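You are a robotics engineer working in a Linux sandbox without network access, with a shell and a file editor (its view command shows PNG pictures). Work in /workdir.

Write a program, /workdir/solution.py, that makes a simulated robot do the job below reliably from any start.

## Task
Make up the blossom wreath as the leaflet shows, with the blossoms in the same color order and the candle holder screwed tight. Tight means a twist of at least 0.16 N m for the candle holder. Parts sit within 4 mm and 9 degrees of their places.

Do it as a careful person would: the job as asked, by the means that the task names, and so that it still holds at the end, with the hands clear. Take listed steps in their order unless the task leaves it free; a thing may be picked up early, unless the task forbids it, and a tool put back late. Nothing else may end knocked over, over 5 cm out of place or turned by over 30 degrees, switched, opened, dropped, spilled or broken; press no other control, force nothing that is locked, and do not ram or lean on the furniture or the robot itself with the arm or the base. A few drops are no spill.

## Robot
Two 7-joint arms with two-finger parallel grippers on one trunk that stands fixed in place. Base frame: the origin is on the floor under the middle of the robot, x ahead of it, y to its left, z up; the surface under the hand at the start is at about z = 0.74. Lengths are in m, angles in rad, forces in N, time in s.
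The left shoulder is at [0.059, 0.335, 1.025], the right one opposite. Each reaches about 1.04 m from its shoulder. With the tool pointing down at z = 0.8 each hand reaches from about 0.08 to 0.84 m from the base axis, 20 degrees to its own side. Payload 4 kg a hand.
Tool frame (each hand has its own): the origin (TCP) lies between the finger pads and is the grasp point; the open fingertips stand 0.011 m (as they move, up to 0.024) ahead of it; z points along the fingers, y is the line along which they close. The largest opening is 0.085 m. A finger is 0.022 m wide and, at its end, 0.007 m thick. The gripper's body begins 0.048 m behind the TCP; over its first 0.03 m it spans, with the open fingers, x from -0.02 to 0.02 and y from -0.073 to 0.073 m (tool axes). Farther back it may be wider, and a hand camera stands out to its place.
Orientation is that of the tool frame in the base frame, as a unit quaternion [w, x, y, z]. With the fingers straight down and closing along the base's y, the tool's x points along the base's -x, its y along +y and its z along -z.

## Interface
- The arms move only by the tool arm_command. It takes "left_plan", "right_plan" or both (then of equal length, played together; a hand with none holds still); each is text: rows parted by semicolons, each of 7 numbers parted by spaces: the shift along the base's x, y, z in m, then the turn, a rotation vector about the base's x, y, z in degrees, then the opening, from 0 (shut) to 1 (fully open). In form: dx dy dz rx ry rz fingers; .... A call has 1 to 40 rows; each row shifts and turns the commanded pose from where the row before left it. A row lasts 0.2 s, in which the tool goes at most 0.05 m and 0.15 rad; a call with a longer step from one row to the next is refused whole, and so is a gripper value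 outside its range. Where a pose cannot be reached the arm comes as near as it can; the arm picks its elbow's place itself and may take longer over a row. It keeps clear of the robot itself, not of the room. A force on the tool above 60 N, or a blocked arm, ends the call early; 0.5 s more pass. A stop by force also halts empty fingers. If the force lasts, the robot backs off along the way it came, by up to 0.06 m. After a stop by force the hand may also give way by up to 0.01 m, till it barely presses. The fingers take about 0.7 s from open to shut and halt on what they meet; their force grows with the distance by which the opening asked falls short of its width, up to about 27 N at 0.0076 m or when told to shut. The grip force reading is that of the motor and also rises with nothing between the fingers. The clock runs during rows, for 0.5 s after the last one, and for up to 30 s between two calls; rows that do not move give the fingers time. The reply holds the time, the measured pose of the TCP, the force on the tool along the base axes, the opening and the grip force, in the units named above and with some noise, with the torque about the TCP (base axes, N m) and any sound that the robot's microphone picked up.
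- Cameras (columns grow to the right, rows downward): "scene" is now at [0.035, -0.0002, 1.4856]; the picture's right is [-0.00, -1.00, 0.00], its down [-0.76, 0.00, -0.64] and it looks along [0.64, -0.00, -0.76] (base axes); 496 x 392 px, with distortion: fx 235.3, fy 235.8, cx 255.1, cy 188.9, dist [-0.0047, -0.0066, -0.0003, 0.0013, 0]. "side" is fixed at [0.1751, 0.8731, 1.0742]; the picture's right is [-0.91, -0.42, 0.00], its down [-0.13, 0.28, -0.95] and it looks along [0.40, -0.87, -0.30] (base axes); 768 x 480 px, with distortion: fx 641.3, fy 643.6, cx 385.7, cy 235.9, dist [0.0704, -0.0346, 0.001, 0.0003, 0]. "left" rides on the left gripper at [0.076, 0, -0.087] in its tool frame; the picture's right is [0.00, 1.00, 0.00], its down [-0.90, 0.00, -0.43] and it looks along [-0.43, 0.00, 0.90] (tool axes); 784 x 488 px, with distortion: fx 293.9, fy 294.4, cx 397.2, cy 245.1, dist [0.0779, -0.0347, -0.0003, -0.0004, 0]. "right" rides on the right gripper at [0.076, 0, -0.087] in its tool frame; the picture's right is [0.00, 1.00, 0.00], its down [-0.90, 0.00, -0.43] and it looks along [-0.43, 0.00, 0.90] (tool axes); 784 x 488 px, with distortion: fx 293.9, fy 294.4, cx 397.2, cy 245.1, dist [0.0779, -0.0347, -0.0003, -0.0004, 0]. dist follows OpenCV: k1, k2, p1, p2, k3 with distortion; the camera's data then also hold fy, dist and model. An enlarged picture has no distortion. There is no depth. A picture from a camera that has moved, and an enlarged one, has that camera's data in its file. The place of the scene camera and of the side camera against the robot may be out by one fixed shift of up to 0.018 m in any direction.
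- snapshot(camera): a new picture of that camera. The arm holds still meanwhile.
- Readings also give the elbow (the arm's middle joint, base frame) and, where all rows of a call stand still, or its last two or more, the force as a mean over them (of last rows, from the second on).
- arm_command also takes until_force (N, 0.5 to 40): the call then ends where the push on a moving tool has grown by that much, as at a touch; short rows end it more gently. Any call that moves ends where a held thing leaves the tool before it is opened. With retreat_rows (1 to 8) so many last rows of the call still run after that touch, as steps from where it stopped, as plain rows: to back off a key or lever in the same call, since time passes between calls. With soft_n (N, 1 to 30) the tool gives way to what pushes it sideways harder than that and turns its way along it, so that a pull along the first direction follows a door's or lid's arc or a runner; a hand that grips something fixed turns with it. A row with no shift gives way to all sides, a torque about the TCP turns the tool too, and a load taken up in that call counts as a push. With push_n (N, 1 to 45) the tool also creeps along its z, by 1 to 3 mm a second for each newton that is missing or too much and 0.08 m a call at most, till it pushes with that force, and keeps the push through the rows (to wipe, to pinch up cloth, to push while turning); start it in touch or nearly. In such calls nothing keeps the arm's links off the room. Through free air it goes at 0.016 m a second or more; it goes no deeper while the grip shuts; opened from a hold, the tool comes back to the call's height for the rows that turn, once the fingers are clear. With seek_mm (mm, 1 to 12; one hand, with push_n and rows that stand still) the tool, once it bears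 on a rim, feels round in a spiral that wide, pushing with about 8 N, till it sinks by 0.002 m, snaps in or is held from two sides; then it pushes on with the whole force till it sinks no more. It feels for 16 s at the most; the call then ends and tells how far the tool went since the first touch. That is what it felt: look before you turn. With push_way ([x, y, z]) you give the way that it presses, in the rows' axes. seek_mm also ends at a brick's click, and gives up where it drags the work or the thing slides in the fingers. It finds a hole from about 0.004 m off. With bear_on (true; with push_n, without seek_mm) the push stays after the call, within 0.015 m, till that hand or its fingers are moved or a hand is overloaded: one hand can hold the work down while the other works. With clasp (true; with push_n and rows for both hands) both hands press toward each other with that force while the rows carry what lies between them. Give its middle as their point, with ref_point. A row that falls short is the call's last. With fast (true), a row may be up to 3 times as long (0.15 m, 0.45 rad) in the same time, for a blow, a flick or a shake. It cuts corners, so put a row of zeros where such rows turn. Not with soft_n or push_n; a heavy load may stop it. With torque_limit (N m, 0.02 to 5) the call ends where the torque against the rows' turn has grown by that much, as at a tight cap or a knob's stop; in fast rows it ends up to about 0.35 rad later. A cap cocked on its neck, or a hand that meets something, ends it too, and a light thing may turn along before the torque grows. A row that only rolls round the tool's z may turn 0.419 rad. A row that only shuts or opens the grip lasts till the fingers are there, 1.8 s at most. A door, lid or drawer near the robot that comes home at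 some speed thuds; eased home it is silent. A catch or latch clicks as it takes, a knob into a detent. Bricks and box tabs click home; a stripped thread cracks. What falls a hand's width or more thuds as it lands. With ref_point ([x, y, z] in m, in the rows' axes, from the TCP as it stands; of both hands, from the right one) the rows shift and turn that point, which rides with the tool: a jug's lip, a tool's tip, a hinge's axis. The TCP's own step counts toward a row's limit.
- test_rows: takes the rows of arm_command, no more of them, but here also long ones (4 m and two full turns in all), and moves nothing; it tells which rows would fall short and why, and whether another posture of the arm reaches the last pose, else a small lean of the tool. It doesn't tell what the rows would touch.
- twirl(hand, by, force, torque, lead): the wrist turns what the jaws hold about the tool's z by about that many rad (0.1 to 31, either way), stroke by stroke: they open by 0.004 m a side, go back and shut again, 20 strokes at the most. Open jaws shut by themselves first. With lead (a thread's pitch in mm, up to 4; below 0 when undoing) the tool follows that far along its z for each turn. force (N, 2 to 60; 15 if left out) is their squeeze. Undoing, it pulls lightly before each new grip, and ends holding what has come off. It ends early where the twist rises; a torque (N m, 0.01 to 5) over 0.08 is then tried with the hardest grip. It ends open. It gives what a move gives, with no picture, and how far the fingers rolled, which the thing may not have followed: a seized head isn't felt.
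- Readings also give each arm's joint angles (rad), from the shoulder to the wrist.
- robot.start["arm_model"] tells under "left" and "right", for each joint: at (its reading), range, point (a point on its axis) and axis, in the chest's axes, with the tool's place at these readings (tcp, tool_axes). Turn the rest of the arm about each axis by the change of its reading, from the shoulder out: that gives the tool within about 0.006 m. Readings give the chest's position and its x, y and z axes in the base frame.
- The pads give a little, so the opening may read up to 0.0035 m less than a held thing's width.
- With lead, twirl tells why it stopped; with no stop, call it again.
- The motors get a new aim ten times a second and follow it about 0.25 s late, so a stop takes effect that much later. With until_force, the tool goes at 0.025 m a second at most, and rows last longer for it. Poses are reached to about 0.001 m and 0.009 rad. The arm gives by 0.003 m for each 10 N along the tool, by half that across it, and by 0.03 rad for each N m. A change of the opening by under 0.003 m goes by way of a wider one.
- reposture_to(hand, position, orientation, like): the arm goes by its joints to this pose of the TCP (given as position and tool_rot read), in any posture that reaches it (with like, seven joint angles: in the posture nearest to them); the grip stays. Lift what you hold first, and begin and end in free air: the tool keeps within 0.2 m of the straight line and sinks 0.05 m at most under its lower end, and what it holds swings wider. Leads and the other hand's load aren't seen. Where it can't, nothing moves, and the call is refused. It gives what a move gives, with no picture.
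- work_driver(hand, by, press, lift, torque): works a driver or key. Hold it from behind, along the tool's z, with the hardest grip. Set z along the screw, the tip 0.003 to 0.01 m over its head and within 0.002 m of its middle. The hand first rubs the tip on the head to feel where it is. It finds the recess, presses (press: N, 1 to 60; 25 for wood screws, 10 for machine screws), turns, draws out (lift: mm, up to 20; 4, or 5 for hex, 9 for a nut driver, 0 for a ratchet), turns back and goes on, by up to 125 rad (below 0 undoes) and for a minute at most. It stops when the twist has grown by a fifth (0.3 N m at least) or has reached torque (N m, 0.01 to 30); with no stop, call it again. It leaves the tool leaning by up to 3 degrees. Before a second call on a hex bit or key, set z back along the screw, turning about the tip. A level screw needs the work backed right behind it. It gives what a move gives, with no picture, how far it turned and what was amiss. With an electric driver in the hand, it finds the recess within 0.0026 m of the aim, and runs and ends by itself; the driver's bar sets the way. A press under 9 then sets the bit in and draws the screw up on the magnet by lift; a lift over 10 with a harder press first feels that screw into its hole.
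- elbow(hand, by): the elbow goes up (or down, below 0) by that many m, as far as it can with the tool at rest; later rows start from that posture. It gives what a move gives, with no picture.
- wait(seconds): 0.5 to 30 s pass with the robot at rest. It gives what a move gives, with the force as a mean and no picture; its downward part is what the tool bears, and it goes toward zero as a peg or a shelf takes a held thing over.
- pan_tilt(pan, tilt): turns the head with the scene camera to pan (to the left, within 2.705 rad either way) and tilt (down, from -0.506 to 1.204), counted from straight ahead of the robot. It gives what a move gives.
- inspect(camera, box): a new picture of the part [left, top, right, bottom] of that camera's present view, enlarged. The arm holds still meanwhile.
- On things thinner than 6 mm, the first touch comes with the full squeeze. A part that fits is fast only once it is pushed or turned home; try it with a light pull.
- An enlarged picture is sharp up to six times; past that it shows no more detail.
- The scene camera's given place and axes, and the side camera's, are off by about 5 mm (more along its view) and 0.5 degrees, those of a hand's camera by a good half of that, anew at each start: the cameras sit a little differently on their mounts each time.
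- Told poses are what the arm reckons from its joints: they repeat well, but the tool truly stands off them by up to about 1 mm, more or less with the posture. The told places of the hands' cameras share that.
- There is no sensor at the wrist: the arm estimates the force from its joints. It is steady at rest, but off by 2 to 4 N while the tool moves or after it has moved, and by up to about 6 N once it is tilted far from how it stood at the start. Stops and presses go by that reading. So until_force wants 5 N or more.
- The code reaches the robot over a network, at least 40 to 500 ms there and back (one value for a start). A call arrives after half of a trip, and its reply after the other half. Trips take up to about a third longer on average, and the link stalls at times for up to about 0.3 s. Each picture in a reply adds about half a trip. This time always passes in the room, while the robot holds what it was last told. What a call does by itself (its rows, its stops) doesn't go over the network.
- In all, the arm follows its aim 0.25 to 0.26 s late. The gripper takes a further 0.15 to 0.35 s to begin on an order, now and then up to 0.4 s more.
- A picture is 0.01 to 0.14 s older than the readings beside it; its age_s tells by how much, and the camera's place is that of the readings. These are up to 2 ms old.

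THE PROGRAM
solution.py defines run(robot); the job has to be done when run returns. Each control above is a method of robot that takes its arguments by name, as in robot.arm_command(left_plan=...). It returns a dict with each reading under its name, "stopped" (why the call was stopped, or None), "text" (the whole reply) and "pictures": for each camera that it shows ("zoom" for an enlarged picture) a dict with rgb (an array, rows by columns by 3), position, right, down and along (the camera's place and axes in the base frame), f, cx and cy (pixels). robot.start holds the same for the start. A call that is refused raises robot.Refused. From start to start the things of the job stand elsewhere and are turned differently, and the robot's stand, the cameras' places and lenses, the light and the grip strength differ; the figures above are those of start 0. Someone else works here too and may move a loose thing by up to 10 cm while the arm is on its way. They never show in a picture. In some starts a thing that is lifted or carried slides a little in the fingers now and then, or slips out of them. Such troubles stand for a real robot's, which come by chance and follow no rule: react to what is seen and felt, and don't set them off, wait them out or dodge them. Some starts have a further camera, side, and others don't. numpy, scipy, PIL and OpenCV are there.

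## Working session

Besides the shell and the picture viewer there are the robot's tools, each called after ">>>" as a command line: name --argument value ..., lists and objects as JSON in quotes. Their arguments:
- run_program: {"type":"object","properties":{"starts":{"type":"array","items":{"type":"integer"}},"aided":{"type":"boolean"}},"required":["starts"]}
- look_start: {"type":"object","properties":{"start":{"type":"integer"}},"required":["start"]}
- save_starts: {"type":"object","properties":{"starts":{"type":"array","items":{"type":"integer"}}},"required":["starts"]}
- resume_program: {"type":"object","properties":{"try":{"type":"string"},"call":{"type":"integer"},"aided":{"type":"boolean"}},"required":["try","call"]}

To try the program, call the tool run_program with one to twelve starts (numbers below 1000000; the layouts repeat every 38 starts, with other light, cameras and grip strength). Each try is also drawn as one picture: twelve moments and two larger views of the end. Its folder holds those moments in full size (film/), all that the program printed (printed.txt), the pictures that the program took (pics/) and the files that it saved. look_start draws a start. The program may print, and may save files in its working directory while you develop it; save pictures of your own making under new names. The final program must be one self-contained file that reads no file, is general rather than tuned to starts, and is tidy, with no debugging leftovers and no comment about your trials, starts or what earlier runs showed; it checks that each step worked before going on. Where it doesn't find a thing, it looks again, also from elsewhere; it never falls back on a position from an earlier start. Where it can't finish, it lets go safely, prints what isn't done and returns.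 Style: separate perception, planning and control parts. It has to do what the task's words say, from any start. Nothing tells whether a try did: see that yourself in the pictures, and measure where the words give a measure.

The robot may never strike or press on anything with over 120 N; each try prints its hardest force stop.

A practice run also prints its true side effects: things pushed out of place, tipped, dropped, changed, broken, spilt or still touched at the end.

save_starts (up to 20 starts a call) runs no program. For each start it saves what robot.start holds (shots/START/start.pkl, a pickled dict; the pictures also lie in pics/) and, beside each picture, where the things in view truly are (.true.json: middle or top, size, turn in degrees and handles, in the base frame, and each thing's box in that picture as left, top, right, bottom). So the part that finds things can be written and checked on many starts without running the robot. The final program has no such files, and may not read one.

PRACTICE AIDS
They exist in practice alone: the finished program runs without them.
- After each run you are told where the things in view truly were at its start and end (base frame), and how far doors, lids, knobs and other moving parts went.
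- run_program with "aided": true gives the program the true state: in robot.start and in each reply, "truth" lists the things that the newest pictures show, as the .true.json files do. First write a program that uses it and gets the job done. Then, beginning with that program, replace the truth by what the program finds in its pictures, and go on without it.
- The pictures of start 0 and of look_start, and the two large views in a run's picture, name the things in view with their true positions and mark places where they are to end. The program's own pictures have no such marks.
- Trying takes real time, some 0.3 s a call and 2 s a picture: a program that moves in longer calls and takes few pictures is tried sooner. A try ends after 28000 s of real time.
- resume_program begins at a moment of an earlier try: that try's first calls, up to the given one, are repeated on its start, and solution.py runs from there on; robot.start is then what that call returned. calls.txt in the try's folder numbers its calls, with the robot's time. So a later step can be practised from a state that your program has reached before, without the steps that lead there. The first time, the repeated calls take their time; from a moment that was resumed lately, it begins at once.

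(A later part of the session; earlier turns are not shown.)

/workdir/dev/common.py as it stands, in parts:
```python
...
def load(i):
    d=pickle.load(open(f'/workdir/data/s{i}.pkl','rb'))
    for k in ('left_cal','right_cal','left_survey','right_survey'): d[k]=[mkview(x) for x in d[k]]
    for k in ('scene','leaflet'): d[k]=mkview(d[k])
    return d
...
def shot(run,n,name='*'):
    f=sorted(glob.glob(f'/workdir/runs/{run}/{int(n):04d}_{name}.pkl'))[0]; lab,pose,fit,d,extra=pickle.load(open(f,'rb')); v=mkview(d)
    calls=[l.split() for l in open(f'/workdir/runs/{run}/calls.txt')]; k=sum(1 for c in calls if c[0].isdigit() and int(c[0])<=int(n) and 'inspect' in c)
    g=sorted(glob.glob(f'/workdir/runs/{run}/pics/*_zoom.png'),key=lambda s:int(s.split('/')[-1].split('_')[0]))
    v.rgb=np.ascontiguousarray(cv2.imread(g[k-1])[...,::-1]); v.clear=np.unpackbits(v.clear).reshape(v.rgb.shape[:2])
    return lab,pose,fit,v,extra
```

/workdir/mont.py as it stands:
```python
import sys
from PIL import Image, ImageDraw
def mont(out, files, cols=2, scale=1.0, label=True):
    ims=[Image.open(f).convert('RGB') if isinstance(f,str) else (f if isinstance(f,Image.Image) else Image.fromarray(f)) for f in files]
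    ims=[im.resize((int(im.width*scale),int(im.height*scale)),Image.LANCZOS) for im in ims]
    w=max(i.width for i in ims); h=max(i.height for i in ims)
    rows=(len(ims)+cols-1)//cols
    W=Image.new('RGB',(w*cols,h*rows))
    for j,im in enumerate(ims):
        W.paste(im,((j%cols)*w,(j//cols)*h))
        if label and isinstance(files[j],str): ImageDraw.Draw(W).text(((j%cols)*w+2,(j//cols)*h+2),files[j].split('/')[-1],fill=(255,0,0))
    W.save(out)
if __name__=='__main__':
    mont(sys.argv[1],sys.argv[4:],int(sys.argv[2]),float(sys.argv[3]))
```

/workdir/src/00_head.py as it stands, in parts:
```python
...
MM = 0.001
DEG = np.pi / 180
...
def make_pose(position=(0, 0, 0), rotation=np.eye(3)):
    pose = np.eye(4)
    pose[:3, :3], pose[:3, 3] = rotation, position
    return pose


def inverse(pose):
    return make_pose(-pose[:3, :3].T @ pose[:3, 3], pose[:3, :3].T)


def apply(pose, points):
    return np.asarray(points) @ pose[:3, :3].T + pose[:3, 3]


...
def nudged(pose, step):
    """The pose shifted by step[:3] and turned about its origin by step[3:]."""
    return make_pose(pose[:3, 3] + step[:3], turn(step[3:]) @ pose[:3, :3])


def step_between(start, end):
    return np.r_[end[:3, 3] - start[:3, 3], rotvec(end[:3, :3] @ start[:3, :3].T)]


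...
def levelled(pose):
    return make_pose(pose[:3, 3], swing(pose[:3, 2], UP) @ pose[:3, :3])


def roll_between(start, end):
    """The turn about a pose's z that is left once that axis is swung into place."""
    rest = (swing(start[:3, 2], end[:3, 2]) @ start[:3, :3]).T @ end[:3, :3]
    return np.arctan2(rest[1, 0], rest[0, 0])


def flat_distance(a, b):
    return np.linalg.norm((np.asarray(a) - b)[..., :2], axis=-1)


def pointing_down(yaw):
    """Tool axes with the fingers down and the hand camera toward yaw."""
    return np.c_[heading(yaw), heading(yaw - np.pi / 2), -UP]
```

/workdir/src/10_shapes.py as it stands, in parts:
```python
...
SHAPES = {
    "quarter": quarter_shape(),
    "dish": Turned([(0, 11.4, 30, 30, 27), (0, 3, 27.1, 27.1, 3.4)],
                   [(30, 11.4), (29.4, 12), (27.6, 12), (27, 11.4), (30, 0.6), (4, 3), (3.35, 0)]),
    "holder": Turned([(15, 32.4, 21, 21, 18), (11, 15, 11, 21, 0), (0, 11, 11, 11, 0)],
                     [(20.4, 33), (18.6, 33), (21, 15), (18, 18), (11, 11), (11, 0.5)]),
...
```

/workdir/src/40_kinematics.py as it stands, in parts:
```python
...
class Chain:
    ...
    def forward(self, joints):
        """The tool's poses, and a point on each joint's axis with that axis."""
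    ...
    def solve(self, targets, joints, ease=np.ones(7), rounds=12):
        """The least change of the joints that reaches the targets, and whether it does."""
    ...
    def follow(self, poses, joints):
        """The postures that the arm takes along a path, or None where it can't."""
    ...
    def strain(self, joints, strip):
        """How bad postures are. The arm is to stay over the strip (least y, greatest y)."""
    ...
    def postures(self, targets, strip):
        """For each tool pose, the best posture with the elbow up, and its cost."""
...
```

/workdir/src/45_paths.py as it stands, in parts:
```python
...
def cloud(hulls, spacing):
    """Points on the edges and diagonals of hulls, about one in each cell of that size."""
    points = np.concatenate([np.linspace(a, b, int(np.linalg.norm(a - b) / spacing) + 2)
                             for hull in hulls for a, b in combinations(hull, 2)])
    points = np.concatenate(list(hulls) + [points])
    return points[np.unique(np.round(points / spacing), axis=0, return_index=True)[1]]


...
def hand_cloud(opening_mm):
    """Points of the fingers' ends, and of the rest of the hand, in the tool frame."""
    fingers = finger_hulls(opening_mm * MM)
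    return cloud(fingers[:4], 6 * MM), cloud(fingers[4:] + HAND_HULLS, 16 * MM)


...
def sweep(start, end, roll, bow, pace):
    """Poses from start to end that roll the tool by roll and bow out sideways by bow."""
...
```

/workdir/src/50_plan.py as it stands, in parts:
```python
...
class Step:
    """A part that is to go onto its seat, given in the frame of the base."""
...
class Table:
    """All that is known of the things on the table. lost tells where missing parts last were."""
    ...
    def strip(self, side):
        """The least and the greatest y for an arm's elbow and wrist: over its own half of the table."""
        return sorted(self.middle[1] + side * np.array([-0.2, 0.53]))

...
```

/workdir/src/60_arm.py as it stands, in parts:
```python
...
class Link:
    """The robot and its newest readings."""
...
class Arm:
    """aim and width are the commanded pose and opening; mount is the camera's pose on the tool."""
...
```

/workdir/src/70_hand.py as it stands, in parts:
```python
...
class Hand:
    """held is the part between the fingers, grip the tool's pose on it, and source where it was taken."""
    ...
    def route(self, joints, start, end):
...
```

>>> run_program --starts '[0,2,3]' --aided true

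```text
start 0: the program ran to its end; ended at 722 s after 338 calls; force stops 0; side effects: none; picture: runs/024_start0/film.png
truly, at the start (base frame, m): wreath base middle [0.554, 0.056, 0.764], turned -90.0 degrees; ring quarter middle [0.43, 0.382, 0.757], turned 0.0 degrees; ring quarter middle [0.506, 0.381, 0.757], turned 0.0 degrees; ring quarter middle [0.582, 0.381, 0.757], turned 0.0 degrees; ring quarter middle [0.658, 0.38, 0.757], turned 0.0 degrees; blossom pick middle [0.364, -0.041, 0.762], turned -101.0 degrees; leaf pick middle [0.419, -0.236, 0.769], turned -61.0 degrees; blossom pick middle [0.497, -0.319, 0.772], turned -32.0 degrees; blossom pick middle [0.618, -0.398, 0.762], turned 37.0 degrees; leaf pick middle [0.501, -0.147, 0.769], turned 26.0 degrees; blossom pick middle [0.578, -0.149, 0.772], turned 55.0 degrees; blossom pick middle [0.577, -0.234, 0.772], turned 84.0 degrees; leaf pick middle [0.657, -0.146, 0.769], turned 113.0 degrees; blossom pick middle [0.375, -0.328, 0.759], turned -123.0 degrees; blossom pick middle [0.489, -0.403, 0.762], turned 34.0 degrees; leaf pick middle [0.697, -0.302, 0.762], turned -82.0 degrees
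truly, at the end (base frame, m): wreath base middle [0.555, 0.057, 0.764], turned -90.0 degrees; ring quarter middle [0.627, 0.127, 0.771], turned 45.0 degrees; ring quarter middle [0.625, -0.015, 0.771], turned -46.0 degrees; ring quarter middle [0.484, -0.014, 0.771], turned -135.0 degrees; ring quarter middle [0.485, 0.127, 0.771], turned 135.0 degrees; blossom pick middle [0.526, 0.166, 0.786], turned -150.0 degrees; leaf pick middle [0.477, -0.025, 0.783], turned -41.0 degrees; blossom pick middle [0.447, 0.085, 0.786], turned 16.0 degrees; blossom pick middle [0.446, 0.028, 0.786], turned 59.0 degrees; leaf pick middle [0.478, 0.14, 0.783], turned 49.0 degrees; blossom pick middle [0.526, -0.052, 0.786], turned 28.0 degrees; blossom pick middle [0.584, -0.053, 0.786], turned 76.0 degrees; leaf pick middle [0.639, 0.139, 0.783], turned 64.0 degrees; blossom pick middle [0.665, 0.027, 0.786], turned 1.0 degrees; blossom pick middle [0.666, 0.086, 0.786], turned 75.0 degrees; leaf pick middle [0.637, -0.028, 0.783], turned -71.0 degrees
brass holder: the brass holder did not go in
white candle: the right hand can't get there
white candle: the right hand can't get there
white candle: the right hand can't get there
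white candle: the right hand can't get there
white candle: the right hand can't get there
white candle: the right hand can't get there
white candle: the right hand can't get there
white candle: the right hand can't get there
white candle: the right hand can't get there
Stopped: the white candle could not be put in its place
The right hand is not clear: the right hand can't get there
Not done: white candle, clear glass

start 2: the program ran to its end; ended at 874 s after 377 calls; force stops 0; side effects: none; picture: runs/024_start2/film.png
truly, at the start (base frame, m): wreath base middle [0.515, -0.05, 0.764], turned -90.0 degrees; ring quarter middle [0.352, 0.319, 0.757], turned -18.0 degrees; ring quarter middle [0.464, 0.275, 0.757], turned 0.0 degrees; ring quarter middle [0.54, 0.275, 0.757], turned 0.0 degrees; ring quarter middle [0.616, 0.275, 0.757], turned 0.0 degrees; blossom pick middle [0.332, -0.188, 0.762], turned -113.0 degrees; leaf pick middle [0.332, -0.319, 0.759], turned 104.0 degrees; blossom pick middle [0.46, -0.425, 0.772], turned -32.0 degrees; blossom pick middle [0.649, -0.356, 0.77], turned 91.0 degrees; leaf pick middle [0.393, -0.514, 0.759], turned -176.0 degrees; blossom pick middle [0.324, -0.087, 0.762], turned 166.0 degrees; blossom pick middle [0.54, -0.34, 0.772], turned 84.0 degrees; leaf pick middle [0.651, -0.44, 0.767], turned -70.0 degrees; blossom pick middle [0.38, -0.425, 0.772], turned 142.0 degrees; blossom pick middle [0.54, -0.425, 0.772], turned 171.0 degrees; leaf pick middle [0.558, -0.516, 0.759], turned -94.0 degrees
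truly, at the end (base frame, m): wreath base middle [0.515, -0.05, 0.764], turned -90.0 degrees; ring quarter middle [0.445, 0.021, 0.771], turned 135.0 degrees; ring quarter middle [0.586, 0.021, 0.771], turned 45.0 degrees; ring quarter middle [0.587, -0.12, 0.771], turned -45.0 degrees; ring quarter middle [0.446, -0.121, 0.771], turned -135.0 degrees; blossom pick middle [0.546, -0.159, 0.786], turned -118.0 degrees; leaf pick middle [0.594, -0.129, 0.783], turned 170.0 degrees; blossom pick middle [0.406, -0.02, 0.786], turned 15.0 degrees; blossom pick middle [0.407, -0.079, 0.786], turned 104.0 degrees; leaf pick middle [0.592, 0.028, 0.783], turned -146.0 degrees; blossom pick middle [0.545, 0.06, 0.786], turned 150.0 degrees; blossom pick middle [0.486, 0.059, 0.786], turned 136.0 degrees; leaf pick middle [0.439, 0.028, 0.783], turned -40.0 degrees; blossom pick middle [0.626, -0.078, 0.786], turned -179.0 degrees; blossom pick middle [0.625, -0.02, 0.786], turned -180.0 degrees; leaf pick middle [0.439, -0.132, 0.783], turned -41.0 degrees
green quarter: the fingers did not get round the green quarter
green quarter: the green quarter is not where it should be
The wreath is made up.

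start 3: the program ran to its end; ended at 932 s after 442 calls; force stops 0; side effects: none; picture: runs/024_start3/film.png
truly, at the start (base frame, m): wreath base middle [0.415, 0.0, 0.764], turned -90.0 degrees; ring quarter middle [0.244, 0.39, 0.757], turned -167.0 degrees; ring quarter middle [0.364, 0.325, 0.757], turned 0.0 degrees; ring quarter middle [0.44, 0.325, 0.757], turned 0.0 degrees; ring quarter middle [0.516, 0.325, 0.757], turned 0.0 degrees; blossom pick middle [0.255, -0.203, 0.772], turned 2.0 degrees; leaf pick middle [0.281, -0.293, 0.769], turned -61.0 degrees; blossom pick middle [0.426, -0.4, 0.77], turned 35.0 degrees; blossom pick middle [0.554, -0.451, 0.762], turned 153.0 degrees; leaf pick middle [0.363, -0.204, 0.769], turned 26.0 degrees; blossom pick middle [0.44, -0.205, 0.772], turned 55.0 degrees; blossom pick middle [0.44, -0.29, 0.772], turned 84.0 degrees; leaf pick middle [0.519, -0.202, 0.769], turned 113.0 degrees; blossom pick middle [0.25, -0.416, 0.77], turned 4.0 degrees; blossom pick middle [0.331, -0.466, 0.762], turned -168.0 degrees; leaf pick middle [0.517, -0.291, 0.769], turned -160.0 degrees
truly, at the end (base frame, m): wreath base middle [0.416, 0.0, 0.764], turned -90.0 degrees; ring quarter middle [0.345, 0.071, 0.771], turned 135.0 degrees; ring quarter middle [0.487, 0.071, 0.771], turned 46.0 degrees; ring quarter middle [0.487, -0.07, 0.771], turned -45.0 degrees; ring quarter middle [0.345, -0.071, 0.771], turned -135.0 degrees; blossom pick middle [0.447, -0.108, 0.786], turned 1.0 degrees; leaf pick middle [0.499, -0.081, 0.783], turned -41.0 degrees; blossom pick middle [0.306, 0.03, 0.786], turned 106.0 degrees; blossom pick middle [0.526, 0.03, 0.786], turned -150.0 degrees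; leaf pick middle [0.338, -0.079, 0.783], turned 35.0 degrees; blossom pick middle [0.445, 0.11, 0.786], turned 76.0 degrees; blossom pick middle [0.386, 0.111, 0.786], turned 121.0 degrees; leaf pick middle [0.334, 0.083, 0.783], turned 140.0 degrees; blossom pick middle [0.525, -0.027, 0.786], turned 121.0 degrees; blossom pick middle [0.306, -0.03, 0.786], turned -89.0 degrees; leaf pick middle [0.493, 0.08, 0.783], turned -146.0 degrees
brass dish: the brass dish can't be gripped as it lies
brass dish: the brass dish can't be gripped as it lies
brass dish: the brass dish can't be gripped as it lies
brass dish: the brass dish can't be gripped as it lies
brass dish: the brass dish can't be gripped as it lies
white candle: the white candle is not where it should be
white candle: the white candle can't be gripped as it lies
white candle: the white candle did not go in
white candle: the white candle did not go in
white candle: the white candle did not go in
white candle: the white candle did not go in
white candle: the white candle did not go in
white candle: the white candle did not go in
white candle: the white candle did not go in
Stopped: the white candle could not be put in its place
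Not done: white candle, clear glass
```

```bash
cd /workdir; tail -12 runs/024_start0/log.txt | cut -c1-220; echo; grep -v "^#" runs/024_start3/log.txt | grep -i -A1 "dish\|candle" | cut -c1-200 | head -60; tail -22 runs/024_start3/log.txt | cut -c1-220
```

```text
#330 t711.3 r 20  p[371.7  26.5 876. ] F[-0.5 -1.2 -0.5] o12.6 g27 
   sight_held #331 purple blossom sup 0.75 d[-0.8  1.6  0.3  2.1  0.8  1.8] tilt 2.0 at [371.   27.8 816.7]  0.2s
      true [371.  27.] foot 816 tilt 2 yaw 62.0
   sight_fixed #332  sup 0.66 d[-1.2  1.2 -0.   0.   0.  -0.4] tilt 0.0 at [555.4  56.8 762. ]  0.2s
      true [555.  57.] foot 748 tilt 0 yaw -90.0
#333 t713.8 r 6  p[445.9  29.2 864.3] F[-0.9 -0.1  0.1] o12.6 g27 
#334 t715.2 r 4  p[445.1  29.1 842. ] F[-1.6  1.2  0.2] o12.6 g27 
#335 t718.4 r 10 {'until_force': 9} p[445.6  29.  822.7] F[-1.  -0.5  0.8] o12.6 g27 stopped in row 10 (right hand)
#336 t719.8 r 2  p[445.6  29.  823. ] F[-0.6 -1.1  1.9] o25.2 g0 
#337 t722.0 r 8  p[443.9  31.4 898.2] F[-0.7  0.3  0.9] o25.2 g0 
   sight_lying #338 purple blossom sup 0.80 d[ 0.5 -0.2 -0.6 -0.1 -0.1 -2.5] tilt 0.1 at [446.1  27.8 763.4]  0.2s
      true [446.  28.] foot 764 tilt 0 yaw 59.0

brass dish (array([227.6,  89.3, 756.4]), 167)
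brass holder (array([280.1, 192.9, 747.3]), 0)
white candle (array([418.4, 194.3, 747.1]), 0)
purple blossom (array([ 554.8, -450.5,  739.9]), 1)
--
   sight_lying #137 brass dish sup 0.51 d[ 0.4 -0.3  2.9 -0.9 -4.4 -0.2] tilt 13.7 at [230.5  88.8 747.4]  0.3s
   sight_held #143 brass dish sup 0.70 d[-0.   0.1 -0.9  0.3  0.3  0.9] tilt 0.4 at [475.5   0.3 811. ]  0.2s
   sight_fixed #144  sup 0.59 d[ 0.1  0.5  0.  -0.   0.  -0. ] tilt 0.0 at [415.5   0.1 762. ]  0.2s
--
   sight_lying #150 brass dish sup 0.64 d[ 0.8 -0.2  0.2 -0.  -0.8  0. ] tilt 0.8 at [416.3  -0.1 762.2]  0.2s
   sight_lying #152 brass holder sup 0.67 d[-0.4  0.2  1.1  0.4 -0.1 -0. ] tilt 0.3 at [279.7 193.2 748.4]  0.3s
--
   sight_lying #362 white candle sup 0.07 d[ 3.5  9.7  0.6 17.4 -6.6 -0.8] tilt 18.6 at [421.9 204.  747.7] NONE 0.2s
   sight_lying #376 white candle sup 0.61 d[ 0.9  1.2  0.7 -1.7  0.8  0.5] tilt 90.2 at [323.1 159.1 764.7]  0.2s
   sight_held #383 white candle sup 0.70 d[ 0.3 -0.2  0.5  0.1 -1.1 -0.5] tilt 1.2 at [382.  -30.1 836. ]  0.1s
   sight_fixed #384  sup 0.76 d[ 0.9 -0.1  0.   0.  -0.   0. ] tilt 0.0 at [415.8   0.6 762. ]  0.2s
--
   sight_held #391 white candle sup 0.65 d[ 0.4  0.1  0.1  0.1 -0.4 -0.2] tilt 0.8 at [381.9 -28.  835.6]  0.1s
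   sight_fixed #392  sup 0.73 d[-0.1 -0.1  0.   0.  -0.   0. ] tilt 0.0 at [415.7   0.6 762. ]  0.2s
--
   sight_held #399 white candle sup 0.66 d[-0.1 -0.2  0.1 -0.1  0.1 -0. ] tilt 0.1 at [380.5 -28.6 835. ]  0.1s
   sight_fixed #400  sup 0.73 d[-0.2 -0.5  0.   0.  -0.  -0. ] tilt 0.0 at [415.5   0.1 762. ]  0.3s
--
   sight_held #407 white candle sup 0.68 d[ 0.  -0.2 -0.1 -0.2 -0.  -0.2] tilt 0.5 at [381.3 -29.  835.2]  0.1s
   sight_fixed #408  sup 0.74 d[ 0.2  0.2  0.   0.  -0.   0. ] tilt 0.0 at [415.7   0.3 762. ]  0.3s
--
   sight_held #415 white candle sup 0.68 d[ 0. -0.  0. -0. -0. -0.] tilt 0.3 at [380.8 -28.2 835.2]  0.1s
   sight_fixed #416  sup 0.73 d[-0.2  0.   0.   0.  -0.   0. ] tilt 0.0 at [415.5   0.4 762. ]  0.3s
--
   sight_held #423 white candle sup 0.68 d[ 0. -0.  0.  0. -0. -0.] tilt 0.3 at [380.8 -29.2 834.7]  0.1s
   sight_fixed #424  sup 0.74 d[-0.  0.  0. -0. -0. -0.] tilt 0.0 at [415.5   0.4 762. ]  0.3s
--
   sight_held #431 white candle sup 0.67 d[ 0.  -0.1  0.  -0.1 -0.  -0.1] tilt 0.2 at [381.2 -28.2 834.9]  0.1s
   sight_fixed #432  sup 0.73 d[ 0.5 -0.1  0.  -0.  -0.  -0. ] tilt 0.0 at [415.9   0.3 762. ]  0.3s
   sight_held #423 white candle sup 0.68 d[ 0. -0.  0.  0. -0. -0.] tilt 0.3 at [380.8 -29.2 834.7]  0.1s
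   sight_fixed #424  sup 0.74 d[-0.  0.  0. -0. -0. -0.] tilt 0.0 at [415.5   0.4 762. ]  0.3s
      true [416.   0.] foot 748 tilt 0 yaw -90.0
#425 t897.4 l 5  p[424.    5.5 867.5] F[ 2.7 -1.8 -0.3] o32.7 g38 
#426 t898.9 l 4  p[423.7   5.2 846.5] F[ 2.5 -1.2  3.6] o32.7 g38 
#427 t900.2 l 10 {'until_force': 9} p[423.9   5.4 846.5] F[ 2.4 -1.5  1.7] o32.7 g39 stopped in row 4 (left hand)
#428 t901.1 l 1  p[424.1   5.7 852.9] F[ 2.7 -0.8 -0.2] o32.7 g38 
#429 t902.6 l 4  p[424.    5.6 852.8] F[ 3.1 -0.9 -0.3] o32.7 g38 
#430 t904.8 l 5  p[390.  -22.2 879. ] F[ 1.5 -2.1 -0.5] o32.7 g39 
   sight_held #431 white candle sup 0.67 d[ 0.  -0.1  0.  -0.1 -0.  -0.1] tilt 0.2 at [381.2 -28.2 834.9]  0.1s
   sight_fixed #432  sup 0.73 d[ 0.5 -0.1  0.  -0.  -0.  -0. ] tilt 0.0 at [415.9   0.3 762. ]  0.3s
      true [416.   0.] foot 748 tilt 0 yaw -90.0
#433 t907.4 l 5  p[425.3   6.7 867.6] F[ 2.7 -0.7  0. ] o32.7 g38 
#434 t908.8 l 4  p[425.4   6.6 846.9] F[ 1.3 -0.6  3.5] o32.7 g38 
#435 t910.2 l 10 {'until_force': 9} p[425.4   6.7 846.9] F[ 1.6 -0.9  1.7] o32.7 g38 stopped in row 4 (left hand)
#436 t911.1 l 1  p[425.6   7.1 852.3] F[ 2.6 -0.1  0.6] o32.7 g38 
#437 t912.6 l 4  p[425.6   7.  852. ] F[ 2.3 -0.4  0.7] o32.7 g38 
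#438 t919.3 l 29  p[343.  200.1 808.4] F[ 1.7 -1.5  0.2] o32.7 g38 
#439 t923.2 l 16 {'until_force': 6} p[342.8 199.7 774.7] F[1.3 0.3 2.2] o32.7 g38 stopped in row 16 (left hand)
#440 t924.7 l 2  p[342.8 199.7 774.7] F[1.2 0.1 1.6] o47.5 g0 
#441 t926.7 l 7  p[365.4 248.2 827.9] F[ 1.9 -1.7  1.1] o47.5 g0 
#442 t932.1 l 21  p[ 399.4  420.3 1048.7] F[ 0.7 -1.5 -0.4] o47.5 g0 
```

View /workdir/runs/024_start3/film.png

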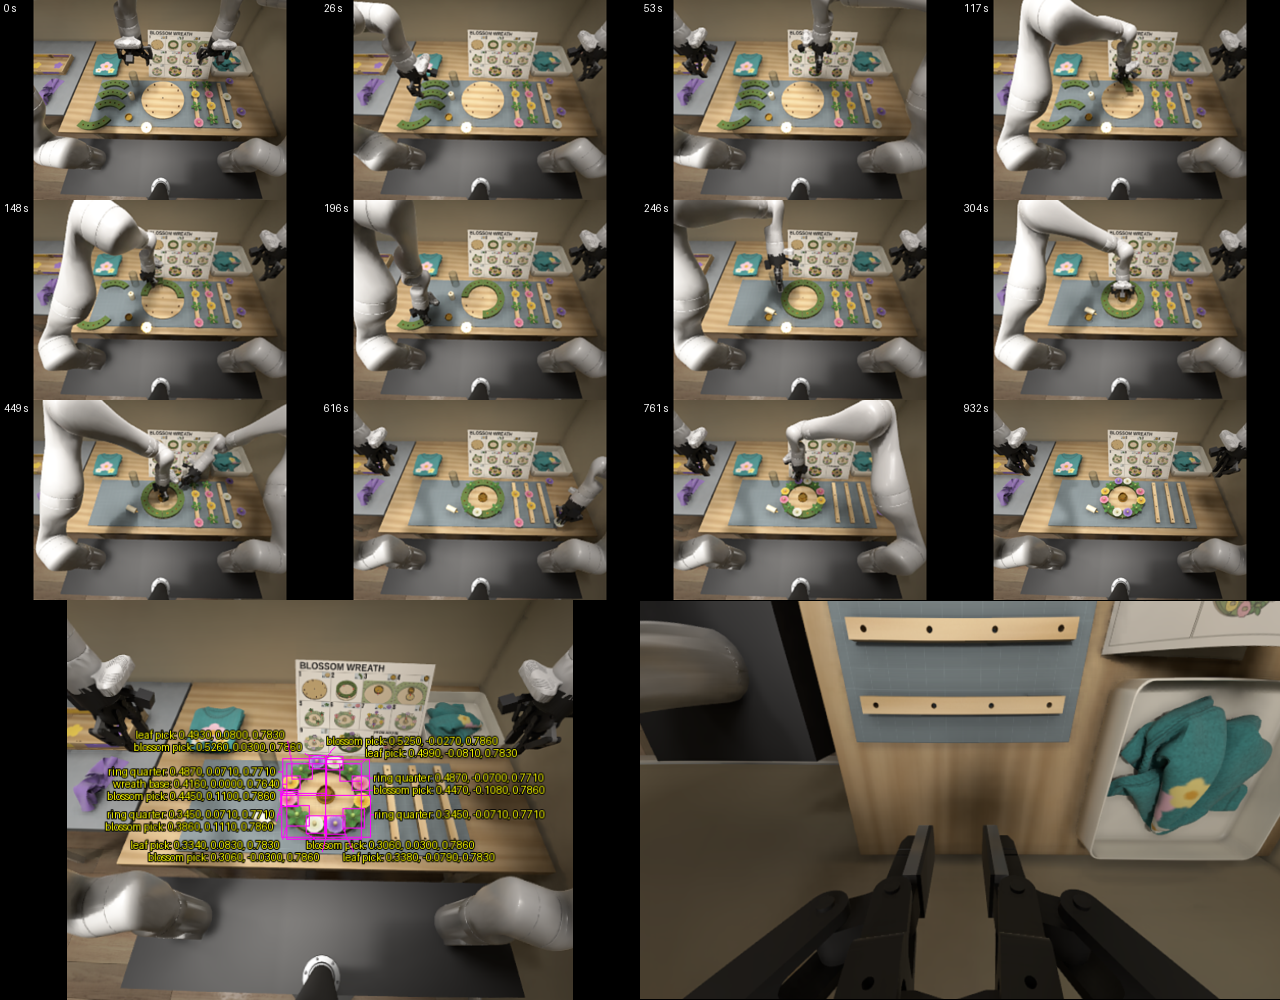

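```bash
cd /workdir && cat dev/show2.py; python dev/show2.py 024_start3:137,376,383,384; grep -n "" runs/024_start3/log.txt | sed -n 95,135p | cut -c1-200
```

```text
exec(open('/workdir/dev/common.py').read())
ims=[]
for a in sys.argv[1:]:
    run,ns=a.split(':')
    for n in ns.split(','):
        lab,pose,fit,v,_=shot(run,n)
        if lab:
            S=SHAPES[lab.split()[1]]; h={'glass':0.07,'quarter':0.1,'candle':0.05}.get(lab.split()[1],0.038)
            ims.append(label(crop(v,apply(fit,S.skin.mean(0)),h,400,[(S,fit)],1.4),f'{run} {n}'))
        else: ims.append(label(cv2.resize(cv2.imread(glob.glob(f'runs/{run}/{int(n):04d}_*.jpg')[0])[:,148:636,::-1],(400,400),interpolation=cv2.INTER_AREA),f'{run} {n}'))
mont('v/a.png',ims,3)
95:#86 t178.6 l 4  p[321.6 -64.6 808. ] F[ 1.2 -1.1 -1.2] o43.9 g40 
96:#87 t181.6 l 11 {'until_force': 9} p[322.8 -65.2 787.2] F[0.9 0.2 1.5] o43.9 g40 stopped in row 11 (left hand)
97:#88 t183.1 l 2  p[322.9 -65.2 787.2] F[ 1.  -0.8  0.6] o56.8 g0 
98:#89 t185.3 l 8  p[321.3 -64.7 862.2] F[ 1.3 -0.7  0.8] o56.8 g0 
99:   sight_lying #90 green quarter sup 0.84 d[ 0.3  0.  -0.1 -0.2 -0.3  0. ] tilt 0.3 at [335.3 -80.3 762. ]  0.1s
100:      true [344. -71.] foot 762 tilt 0 yaw -135.0
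101:#91 t190.5 l 11  p[277.1 316.  844.9] F[ 0.8  0.3 -0.2] o56.8 g0 
102:   sight_lying #92 green quarter sup 0.90 d[ 0.1  0.6  0.6 -0.1  0.1 -0.2] tilt 0.7 at [231.  387.5 747.8]  0.1s
103:      true [244. 390.] foot 748 tilt 0 yaw -167.0
104:#93 t192.5 l 5  p[267.6 326.5 802.9] F[ 1.3 -1.4 -0.7] o56.8 g0 
105:#94 t194.7 l 8 {'until_force': 9} p[261.5 333.4 773.7] F[ 2.1 -0.6 -1.2] o56.8 g0 
106:#95 t196.4 l 2  p[261.6 333.4 773.9] F[ 2.3 -0.9 -0.6] o42.9 g38 
107:#96 t197.9 l 4  p[262.2 333.2 795.8] F[ 0.3 -1.5 -2.1] o42.9 g39 
108:#97 t201.9 l 14  p[318.   98.9 844. ] F[ 1.1 -0.9 -0.5] o42.9 g38 
109:   sight_held #98 green quarter sup 0.75 d[-0.6 -0.3  4.   3.1 -1.5  0.4] tilt 4.1 at [347.9 153.5 821.8]  0.2s
110:      true [357. 144.] foot 814 tilt 4 yaw 135.0
111:   sight_fixed #99  sup 0.68 d[ 0.1 -0.3 -0.  -0.   0.  -0.1] tilt 0.0 at [415.4  -0.4 762. ]  0.2s
112:      true [415.   0.] foot 748 tilt 0 yaw -90.0
113:#100 t204.6 l 6  p[305.6  27.2 830.7] F[-0.5 -1.2 -0.7] o42.9 g38 
114:#101 t206.0 l 4  p[306.   27.6 808.8] F[-0.9  0.1 -0.6] o42.9 g38 
115:#102 t209.2 l 11 {'until_force': 9} p[305.4  27.5 788.4] F[ 0.  -0.1 -0.1] o42.2 g38 stopped in row 11 (left hand)
116:#103 t210.6 l 2  p[305.5  27.  788.5] F[ 0.2  0.1 -0.6] o56.4 g0 
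117:#104 t212.8 l 8  p[301.4   8.8 861.5] F[ 0.6  0.4 -1.8] o56.4 g0 
118:   sight_lying #105 green quarter sup 0.81 d[ 0.1  0.8 -0.   0.1 -0.   0.1] tilt 0.1 at [335.4  80.8 762. ]  0.1s
119:      true [344.  71.] foot 762 tilt 0 yaw 135.0
120:#106 t216.1 l 8  p[364.6 105.1 973. ] F[ 1.2 -1.3  0.3] o56.4 g0 
121:#108 t218.4 l 5  p[264.  108.7 956.7] F[ 0.   0.1 -1.4] o56.4 g0 
122:#110 t220.6 l 5  p[307.3 173.3 944.4] F[0.2 0.1 2. ] o56.4 g0 
123:#112 t231.1 l 5  p[363.1 104.6 973.3] F[ 2.  -1.1 -1.1] o56.4 g0 
124:#114 t233.4 l 5  p[264.3 109.3 957. ] F[ 0.6  0.6 -1.3] o56.4 g0 
125:#116 t235.6 l 5  p[306.2 173.9 944.7] F[ 1.1 -2.4 -0.3] o56.4 g0 
126:#118 t245.8 l 5  p[362.9 104.4 972.8] F[ 1.3 -1.1 -0.7] o56.4 g0 
127:#120 t248.0 l 5  p[264.2 108.6 956.9] F[ 0.8 -0.6 -0.2] o56.4 g0 
128:#122 t250.2 l 5  p[307.  173.7 944.5] F[0.1 1.  0.8] o56.4 g0 
129:#124 t259.1 l 5  p[363.  104.7 973.9] F[ 1.5 -0.5 -1.1] o56.4 g0 
130:#126 t261.3 l 5  p[263.9 107.9 956.6] F[ 0.2 -1.3  0.6] o56.4 g0 
131:#128 t263.5 l 5  p[306.1 172.9 944.2] F[1.  0.6 0.8] o56.4 g0 
132:#130 t273.0 l 5  p[362.8 105.  973.2] F[ 2.  -2.  -0.3] o56.4 g0 
133:#132 t275.2 l 5  p[264.6 108.7 957.2] F[ 0.8 -1.   0.3] o56.4 g0 
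134:#134 t277.4 l 5  p[306.4 172.8 944.7] F[ 1.9 -1.5 -0.2] o56.4 g0 
135:#136 t283.8 l 19  p[226.8  82.7 842.3] F[ 1.8  0.2 -0.2] o73.6 g0 
```

View /workdir/v/a.png

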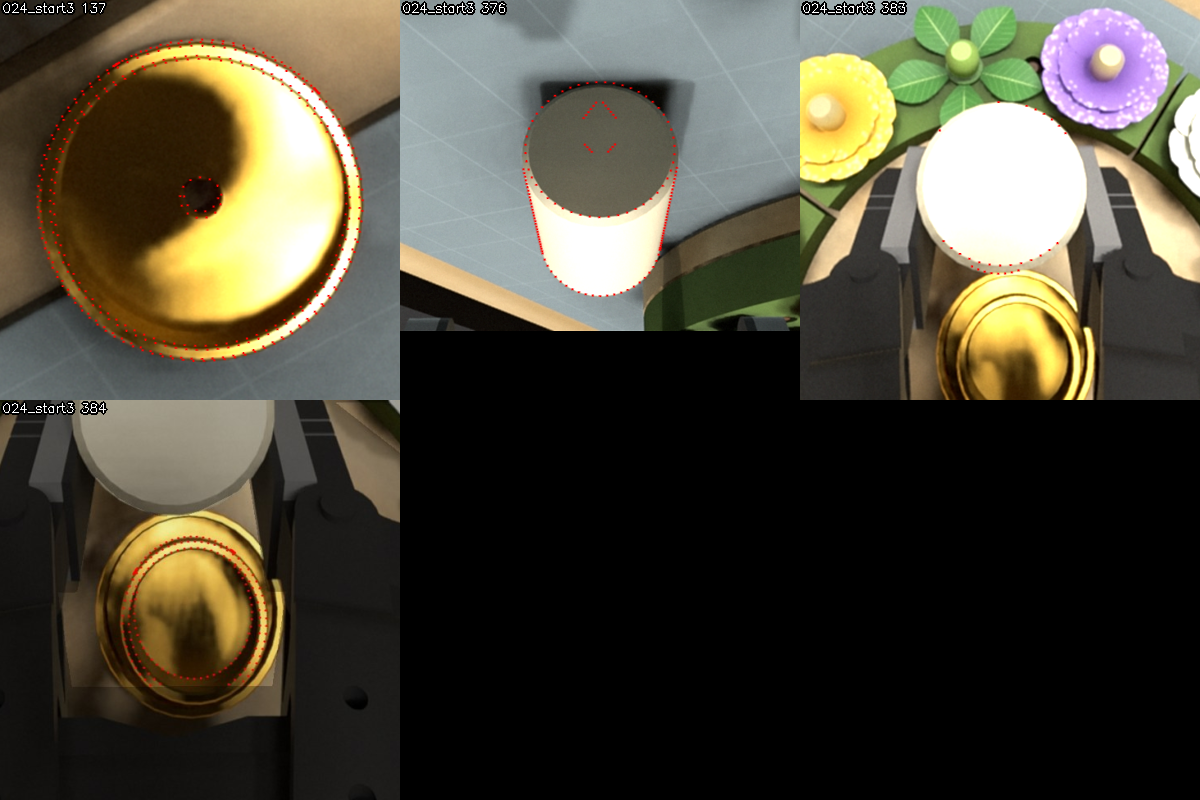

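```bash
cd /workdir && cat >> dev/common.py <<'E'
def moves(run):
    f=open(f'/workdir/runs/{run}/moves.bin','rb'); out=[]
    try:
        while True: out.append(pickle.load(f))
    except EOFError: return out
def mpose(m):
    h,r=m[3],m[4]; return make_pose(r[h+'_position'],Rotation.from_quat(np.roll(r[h+'_tool_rot'],-1)).as_matrix())
def mpath(ms,n):
    k=[m[0] for m in ms].index(n); m=ms[k]; prev=[x for x in ms[:k] if x[3]==m[3]][-1]; P=[mpose(prev)]
    for row in m[2][m[3]+'_plan'].split(';'): P.append(nudged(P[-1],np.array(row.split(),float)[:6]*[1,1,1,DEG,DEG,DEG]))
    return P,prev,m
def state(run):
    base,middle,leaflet,terrain,poses,steps,arms=pickle.load(open(f'/workdir/runs/{run}/state.pkl','rb')); T=Table(base); T.middle,T.leaflet,T.terrain=middle,leaflet,terrain
    for p,q in zip(T.parts,poses): p.pose=q
    class R: pass
    r=R(); r.start=pickle.load(open(f'/workdir/shots/{int(run.split("start")[1])%38}/start.pkl','rb')); link=Link(r); A=[Arm(link,n) for n in('left','right')]
    for a,x in zip(A,arms): a.mount,a.balance=x
    return T,[Step(*s) for s in steps],A
E
cat > /tmp/a.py <<'E'
exec(open('dev/common.py').read())
run='024_start3'; ms=moves(run); T,steps,A=state(run); P,prev,m=mpath(ms,97)
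lab,pose,fit,v,_=shot(run,92); grip=inverse(fit)@mpose([x for x in ms if x[0]==95][0])
pts=apply(inverse(grip),cloud(SHAPES['quarter'].hulls,3*MM)); hand=np.concatenate(hand_cloud(43)); c=T.parts[6].pose[:3,3]
for a,b in zip(P,P[1:]):
    o=[]
    for s in np.linspace(0,1,6):
        p=nudged(a,s*step_between(a,b)); q=apply(p,pts); d=flat_distance(q,c); h=apply(p,hand); h=h[h[:,2]<0.83]
        o.append((d.min()*1000,q[:,2].min()*1000,flat_distance(h,c).min()*1000 if len(h) else 999))
    print((b[:3,3]*1000).round(),np.min(o,0).round())
print(c)
# IK prediction quality
for run in ('024_start0','024_start2','024_start3'):
    ms=moves(run); T,steps,A=state(run); E=[]
    for m in ms[30:]:
        if m[1]=='arm_command' and 'until_force' not in m[2] and m[2][m[3]+'_plan'].count(';')>9:
            try: P,prev,m=mpath(ms,m[0])
            except IndexError: continue
            a=A[m[3]=='right']; tr=a.chain.follow(P,np.array(prev[4][m[3]+'_joint angles']))
            E.append(9 if tr is None else np.abs(tr[-1]-m[4][m[3]+'_joint angles']).max())
    print(run,np.sort(E).round(2))
ms=moves('024_start0'); T,steps,A=state('024_start0'); m=ms[-1]; j=np.array(m[4]['right_joint angles']); print(j, A[1].chain.strain(j,T.strip(-1)), A[1].chain.forward(j)[1][0].round(3))
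E
python /tmp/a.py
```

```text
[262. 333. 800.] [180. 769. 178.]
[268. 307. 802.] [162. 773. 156.]
[275. 281. 806.] [139. 773. 127.]
[281. 255. 830.] [119. 776. 115.]
[287. 229. 831.] [104. 799. 103.]
[293. 203. 832.] [ 98. 799.  91.]
[299. 177. 833.] [ 89. 800.  86.]
[306. 152. 833.] [ 50. 802.  85.]
[309. 139. 856.] [ 30. 803.  86.]
[312. 126. 879.] [ 10. 827. 999.]
[318. 100. 878.] [  1. 851. 999.]
[318. 100. 843.] [  2. 816. 109.]
[318. 100. 843.] [  2. 816. 109.]
[318. 100. 843.] [  2. 816. 109.]
[0.4184 0.1943 0.7471]
024_start0 [0.   0.01 0.01 0.01 0.01 0.01 0.01 0.01 0.01 0.01 0.01 0.01 0.01 0.02 0.02 0.02 0.02 0.02 0.02 0.02 0.02 0.02 0.02 0.03 0.03]
024_start2 [0.   0.   0.   0.   0.   0.01 0.01 0.01 0.01 0.01 0.01 0.01 0.01 0.01 0.01 0.01 0.01 0.01 0.01 0.01 0.01 0.01 0.01 0.01 0.01 0.02 0.02 0.02 0.02 0.02]
024_start3 [0.   0.   0.   0.   0.   0.01 0.01 0.01 0.01 0.01 0.01 0.01 0.01 0.01 0.01 0.01 0.01 0.01 0.01 0.01 0.01 0.01 0.01 0.01 0.01 0.02 0.03 0.03]
[ 0.36   0.794 -0.78   1.396  0.6    1.213 -1.216] [0.] [[ 0.06  -0.33   0.896]
 [ 0.062 -0.335  1.025]
 [ 0.205 -0.288  1.172]
 [ 0.34  -0.232  1.323]
 [ 0.405 -0.049  1.247]
 [ 0.44   0.043  1.207]
 [ 0.442  0.037  1.04 ]]
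```

```bash
cd /workdir && cat > /tmp/a.py <<'E'
exec(open('dev/common.py').read())
ms=moves('024_start0'); T,steps,A=state('024_start0'); m=ms[-1]; j=np.array(m[4]['right_joint angles']); a=A[1]; h=Hand(a,T); a.width=0.025
start=mpose(m); side=-1; middle=T.middle
end=make_pose([0.40, middle[1] + side * 0.42, middle[2] + 0.3], pointing_down(-side * 90 * DEG))
print(a.chain.postures(end,T.strip(-1)), roll_between(start,end))
for roll in (roll_between(start,end),roll_between(start,end)-np.copysign(2*np.pi,roll_between(start,end))):
    P=sweep(start,end,roll,0,0.045); jj=j
    for p in P:
        jj,r=a.chain.solve(p,jj,rounds=4); print(jj.round(2),r,a.chain.strain(jj,T.strip(-1)).round(1))
    print()
E
python /tmp/a.py | awk 'NR%2==1'
```

```text
(array([[-0.1033,  0.0938,  0.    ,  1.7549, -0.0001,  1.293 ,  1.674 ]]), array([0.])) -1.5707963267949665
[[ 0.26  0.74 -0.84  1.48  0.6   1.2  -1.07]] [ True] [0.]
[[ 0.05  0.66 -0.96  1.61  0.59  1.2  -0.75]] [ True] [0.]
[[-0.21  0.58 -1.11  1.71  0.58  1.22 -0.4 ]] [ True] [0.]
[[-0.49  0.54 -1.28  1.76  0.56  1.27 -0.02]] [ True] [0.]
[[-0.79  0.54 -1.47  1.78  0.57  1.35  0.37]] [ True] [0.9]
[[-1.03  0.61 -1.65  1.75  0.61  1.47  0.73]] [ True] [18.5]

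[[ 0.34  0.76 -0.76  1.43  0.57  1.19 -1.33]] [ True] [0.]
[[ 0.32  0.7  -0.71  1.49  0.5   1.16 -1.54]] [ True] [0.]
[[ 0.3   0.63 -0.65  1.54  0.44  1.13 -1.75]] [ True] [0.]
[[ 0.28  0.57 -0.6   1.59  0.38  1.11 -1.95]] [ True] [0.]
[[ 0.26  0.51 -0.54  1.63  0.32  1.09 -2.14]] [ True] [0.]
[[ 0.25  0.45 -0.48  1.67  0.26  1.09 -2.33]] [ True] [0.]
[[ 0.23  0.4  -0.42  1.7   0.21  1.08 -2.52]] [ True] [0.]
[[ 0.22  0.35 -0.36  1.73  0.16  1.09 -2.71]] [ True] [0.1]
[[ 0.21  0.31 -0.29  1.76  0.12  1.1  -2.9 ]] [ True] [0.9]
[[ 0.2   0.26 -0.23  1.78  0.09  1.11 -3.1 ]] [ True] [32.9]
[[ 0.19  0.23 -0.17  1.79  0.06  1.13 -3.29]] [ True] [36.1]
[[ 0.17  0.19 -0.12  1.8   0.04  1.15 -3.49]] [ True] [40.4]
[[ 0.15  0.17 -0.06  1.8   0.02  1.17 -3.69]] [ True] [45.9]
[[ 0.13  0.14 -0.01  1.8   0.01  1.2  -3.88]] [ True] [52.7]
[[ 0.11  0.12  0.04  1.8  -0.    1.22 -4.09]] [ True] [60.7]
[[ 0.09  0.11  0.09  1.79 -0.01  1.25 -4.29]] [ True] [70.]
[[ 0.06  0.09  0.14  1.77 -0.01  1.28 -4.49]] [ True] [80.5]
```

```bash
cd /workdir && cat > /tmp/a.py <<'E'
exec(open('dev/common.py').read())
ms=moves('024_start0'); T,steps,A=state('024_start0'); m=ms[-1]; j=np.array(m[4]['right_joint angles']); a=A[1]; h=Hand(a,T); a.width=0.025
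start=mpose(m); side=-1; middle=T.middle; strip=T.strip(-1)
end=make_pose([0.40, middle[1] + side * 0.42, middle[2] + 0.3], pointing_down(-side * 90 * DEG))
print(strip,h.route(j,start,end)[1])
hub = make_pose([0.40, *T.middle[1:] + [side * 0.2, 0.3]], levelled(end)[:3, :3]); print(hub,end)
E
python /tmp/a.py
```

```text
[np.float64(-0.4739830680316402), np.float64(0.25601693196835984)] 35.39661807611711
[[ 0.      1.      0.      0.4   ]
 [-1.      0.      0.     -0.144 ]
 [ 0.      0.      1.      1.0478]
 [ 0.      0.      0.      1.    ]] [[ 0.      1.     -0.      0.4   ]
 [ 1.      0.     -0.     -0.364 ]
 [ 0.      0.     -1.      1.0478]
 [ 0.      0.      0.      1.    ]]
```

```bash
cd /workdir && grep -n "" runs/024_start2/log.txt | sed -n 42,110p | grep -v "true" | cut -c1-170 | grep -n -B8 -A14 "NONE" | head -40; grep -B3 -A12 "sight_held.*holder" runs/024_start0/log.txt | grep -v true | cut -c1-170 | head -30
```

```text
33-82:#76 t169.2 l 18  p[627.6 256.  848.3] F[-1.1 -0.6 -1.1] o56.3 g0 
34-83:   sight_lying #77 green quarter sup 0.89 d[-0.4 -0.4 -0.2  0.3  0.4  0.2] tilt 0.1 at [629.8 275.  747.9]  0.1s
35-85:#78 t171.4 l 5  p[627.7 255.3 803.5] F[-1.6  2.3  0.5] o56.3 g0 
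36-86:#79 t173.8 l 8 {'until_force': 9} p[628.2 255.1 773.9] F[-1.1  0.5  0. ] o56.3 g0 
37-87:#80 t175.7 l 2  p[628.2 255.1 774.2] F[-1.2  0.8  0.3] o31.3 g0 
38-88:#81 t177.8 l 2  p[628.2 255.  774.2] F[-1.1  1.1  0.3] o56.3 g0 
39-89:#82 t180.0 l 7  p[627.9 255.1 848.8] F[-1.3  1.3 -0.3] o56.3 g0 
40-90:#83 t182.1 l 3  p[628.  255.1 848.8] F[-1.4  1.4 -0.6] o56.3 g0 
41:91:   sight_lying #84 green quarter sup 0.05 d[11.   8.6 -0.5 15.4  0.7 -9.5] tilt 15.5 at [640.9 283.6 747.4] NONE 0.2s
42-93:#85 t188.5 l 24  p[634.8 290.3 954.8] F[-0.4  2.   0.9] o56.3 g0 
43-94:#87 t191.3 l 6  p[545.3 287.4 960.4] F[-0.2  1.  -0.1] o56.3 g0 
44-95:#89 t193.7 l 5  p[593.2 352.6 934.5] F[-1.4  0.  -0.5] o56.3 g0 
45-96:#91 t201.5 l 25  p[543.1 287.9 849.2] F[0.  0.3 1.5] o56.3 g0 
46-97:   sight_lying #92 green quarter sup 0.89 d[-0.2 -0.5  0.2  0.2  0.1 -0.1] tilt 0.2 at [542.3 288.  747.8]  0.1s
47-99:#93 t203.8 l 5  p[543.  286.8 804.5] F[0.1 1.1 1.4] o56.3 g0 
48-100:#94 t206.2 l 8 {'until_force': 9} p[542.9 288.7 774.1] F[0.2 0.7 0.7] o56.3 g0 
49-101:#95 t208.1 l 2  p[542.8 288.6 774.5] F[-0.5  0.9  1. ] o42.3 g39 
50-102:#96 t209.7 l 4  p[542.6 288.4 796.7] F[-1.2  0.2 -0.1] o42.3 g38 
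51-103:#97 t215.1 l 21  p[422.  -56.3 843.8] F[-0.4  0.8 -0.3] o42.3 g39 
52-104:   sight_held #98 green quarter sup 0.78 d[-0.6  0.2 -0.7  0.2  0.4 -0. ] tilt 0.5 at [421.4 -56.3 817.2]  0.1s
53-106:   sight_fixed #99  sup 0.78 d[-0.1 -0.4  0.  -0.   0.  -0.1] tilt 0.0 at [515.  -50.4 762.2]  0.1s
54-108:#100 t218.1 l 6  p[ 435.1 -130.7  831.4] F[-1.6  1.1  0. ] o42.3 g39 
55-109:#101 t219.7 l 4  p[ 435.6 -130.   809.4] F[ 0.1  0.9 -0.5] o42.3 g39 
#125 t237.9 l 2  p[497.7 243.7 787. ] F[-0.7  0.5  0.4] o40.3 g27 
#126 t239.3 l 4  p[498.1 244.5 809. ] F[-1.4  0.8 -1.1] o40.3 g26 
#127 t242.6 l 10  p[612.  105.1 847.5] F[-1.2 -1.1 -0.7] o40.3 g27 
   sight_held #128 brass holder sup 0.64 d[-0.2 -0.1 -0.1 -0.5  0.2  0. ] tilt 0.7 at [611.8 104.9 809.3]  0.2s
   sight_fixed #129  sup 0.50 d[ 1. -1.  0. -0. -0. -0.] tilt 0.0 at [555.1  55.5 762. ]  0.2s
#130 t245.1 l 6  p[555.5  55.6 838.3] F[-0.3  1.  -0.5] o40.3 g27 
#131 t246.4 l 4  p[555.   56.  817.2] F[-0.1  0.1 -0.6] o40.3 g27 
#132 t248.1 l 7 {'until_force': 9} p[555.2  55.8 814.1] F[0.1 1.  0.8] o40.3 g27 stopped in row 5 (left hand)
#133 t249.1 l 2  p[555.3  55.7 823.8] F[-0.7  0.8 -1.2] o40.3 g27 
#134 t250.4 l 4  p[555.2  55.6 823.4] F[-0.8  0.6 -0.6] o40.3 g27 
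#135 t252.8 l 6  p[592.8 120.2 847.3] F[-1.  -0.1 -0.8] o40.3 g27 
   sight_held #136 brass holder sup 0.68 d[-0.1 -0.1  0.  -0.1  0.1 -0. ] tilt 0.4 at [592.5 120.4 809.2]  0.3s
   sight_fixed #137  sup 0.51 d[-0.8  0.9  0.  -0.  -0.   0. ] tilt 0.0 at [554.2  56.4 762. ]  0.2s
#138 t255.3 l 6  p[554.5  55.9 838.7] F[ 0.2  0.4 -1.6] o40.3 g27 
#139 t256.6 l 4  p[553.9  56.2 816.6] F[ 0.1  1.3 -0.8] o40.3 g27 
#140 t258.8 l 7 {'until_force': 9} p[554.1  56.  806.9] F[-0.1  0.2  1. ] o40.3 g27 stopped in row 7 (left hand)
#141 t260.2 l 2  p[554.2  56.1 806.9] F[-0.1 -0.4  1. ] o55.1 g0 
#142 t262.1 l 7  p[554.   55.4 881.6] F[ 0.4  0.7 -1. ] o55.1 g0 
   sight_lying #143 brass holder sup 0.61 d[ 0.   0.4  0.4  0.2 -0.1 -0. ] tilt 0.2 at [554.3  56.8 768.4]  0.2s
#144 t264.1 l 4  p[553.8  56.8 843.8] F[-0.4  0.9  0. ] o54.8 g0 
#145 t266.7 l 10 {'until_force': 9} p[554.3  57.2 804.1] F[-0.5 -0.9  0.9] o54.8 g0 
#146 t270.2 r 13  p[624.7 -63.8 808.2] F[ 0.4 -0.2 -0.7] o0.0 g21 
#147 t272.1 r 6 {'until_force': 9} p[624.5 -63.8 800.7] F[-2.  -1.   1.8] o0.0 g22 stopped in row 6 (right hand)
```

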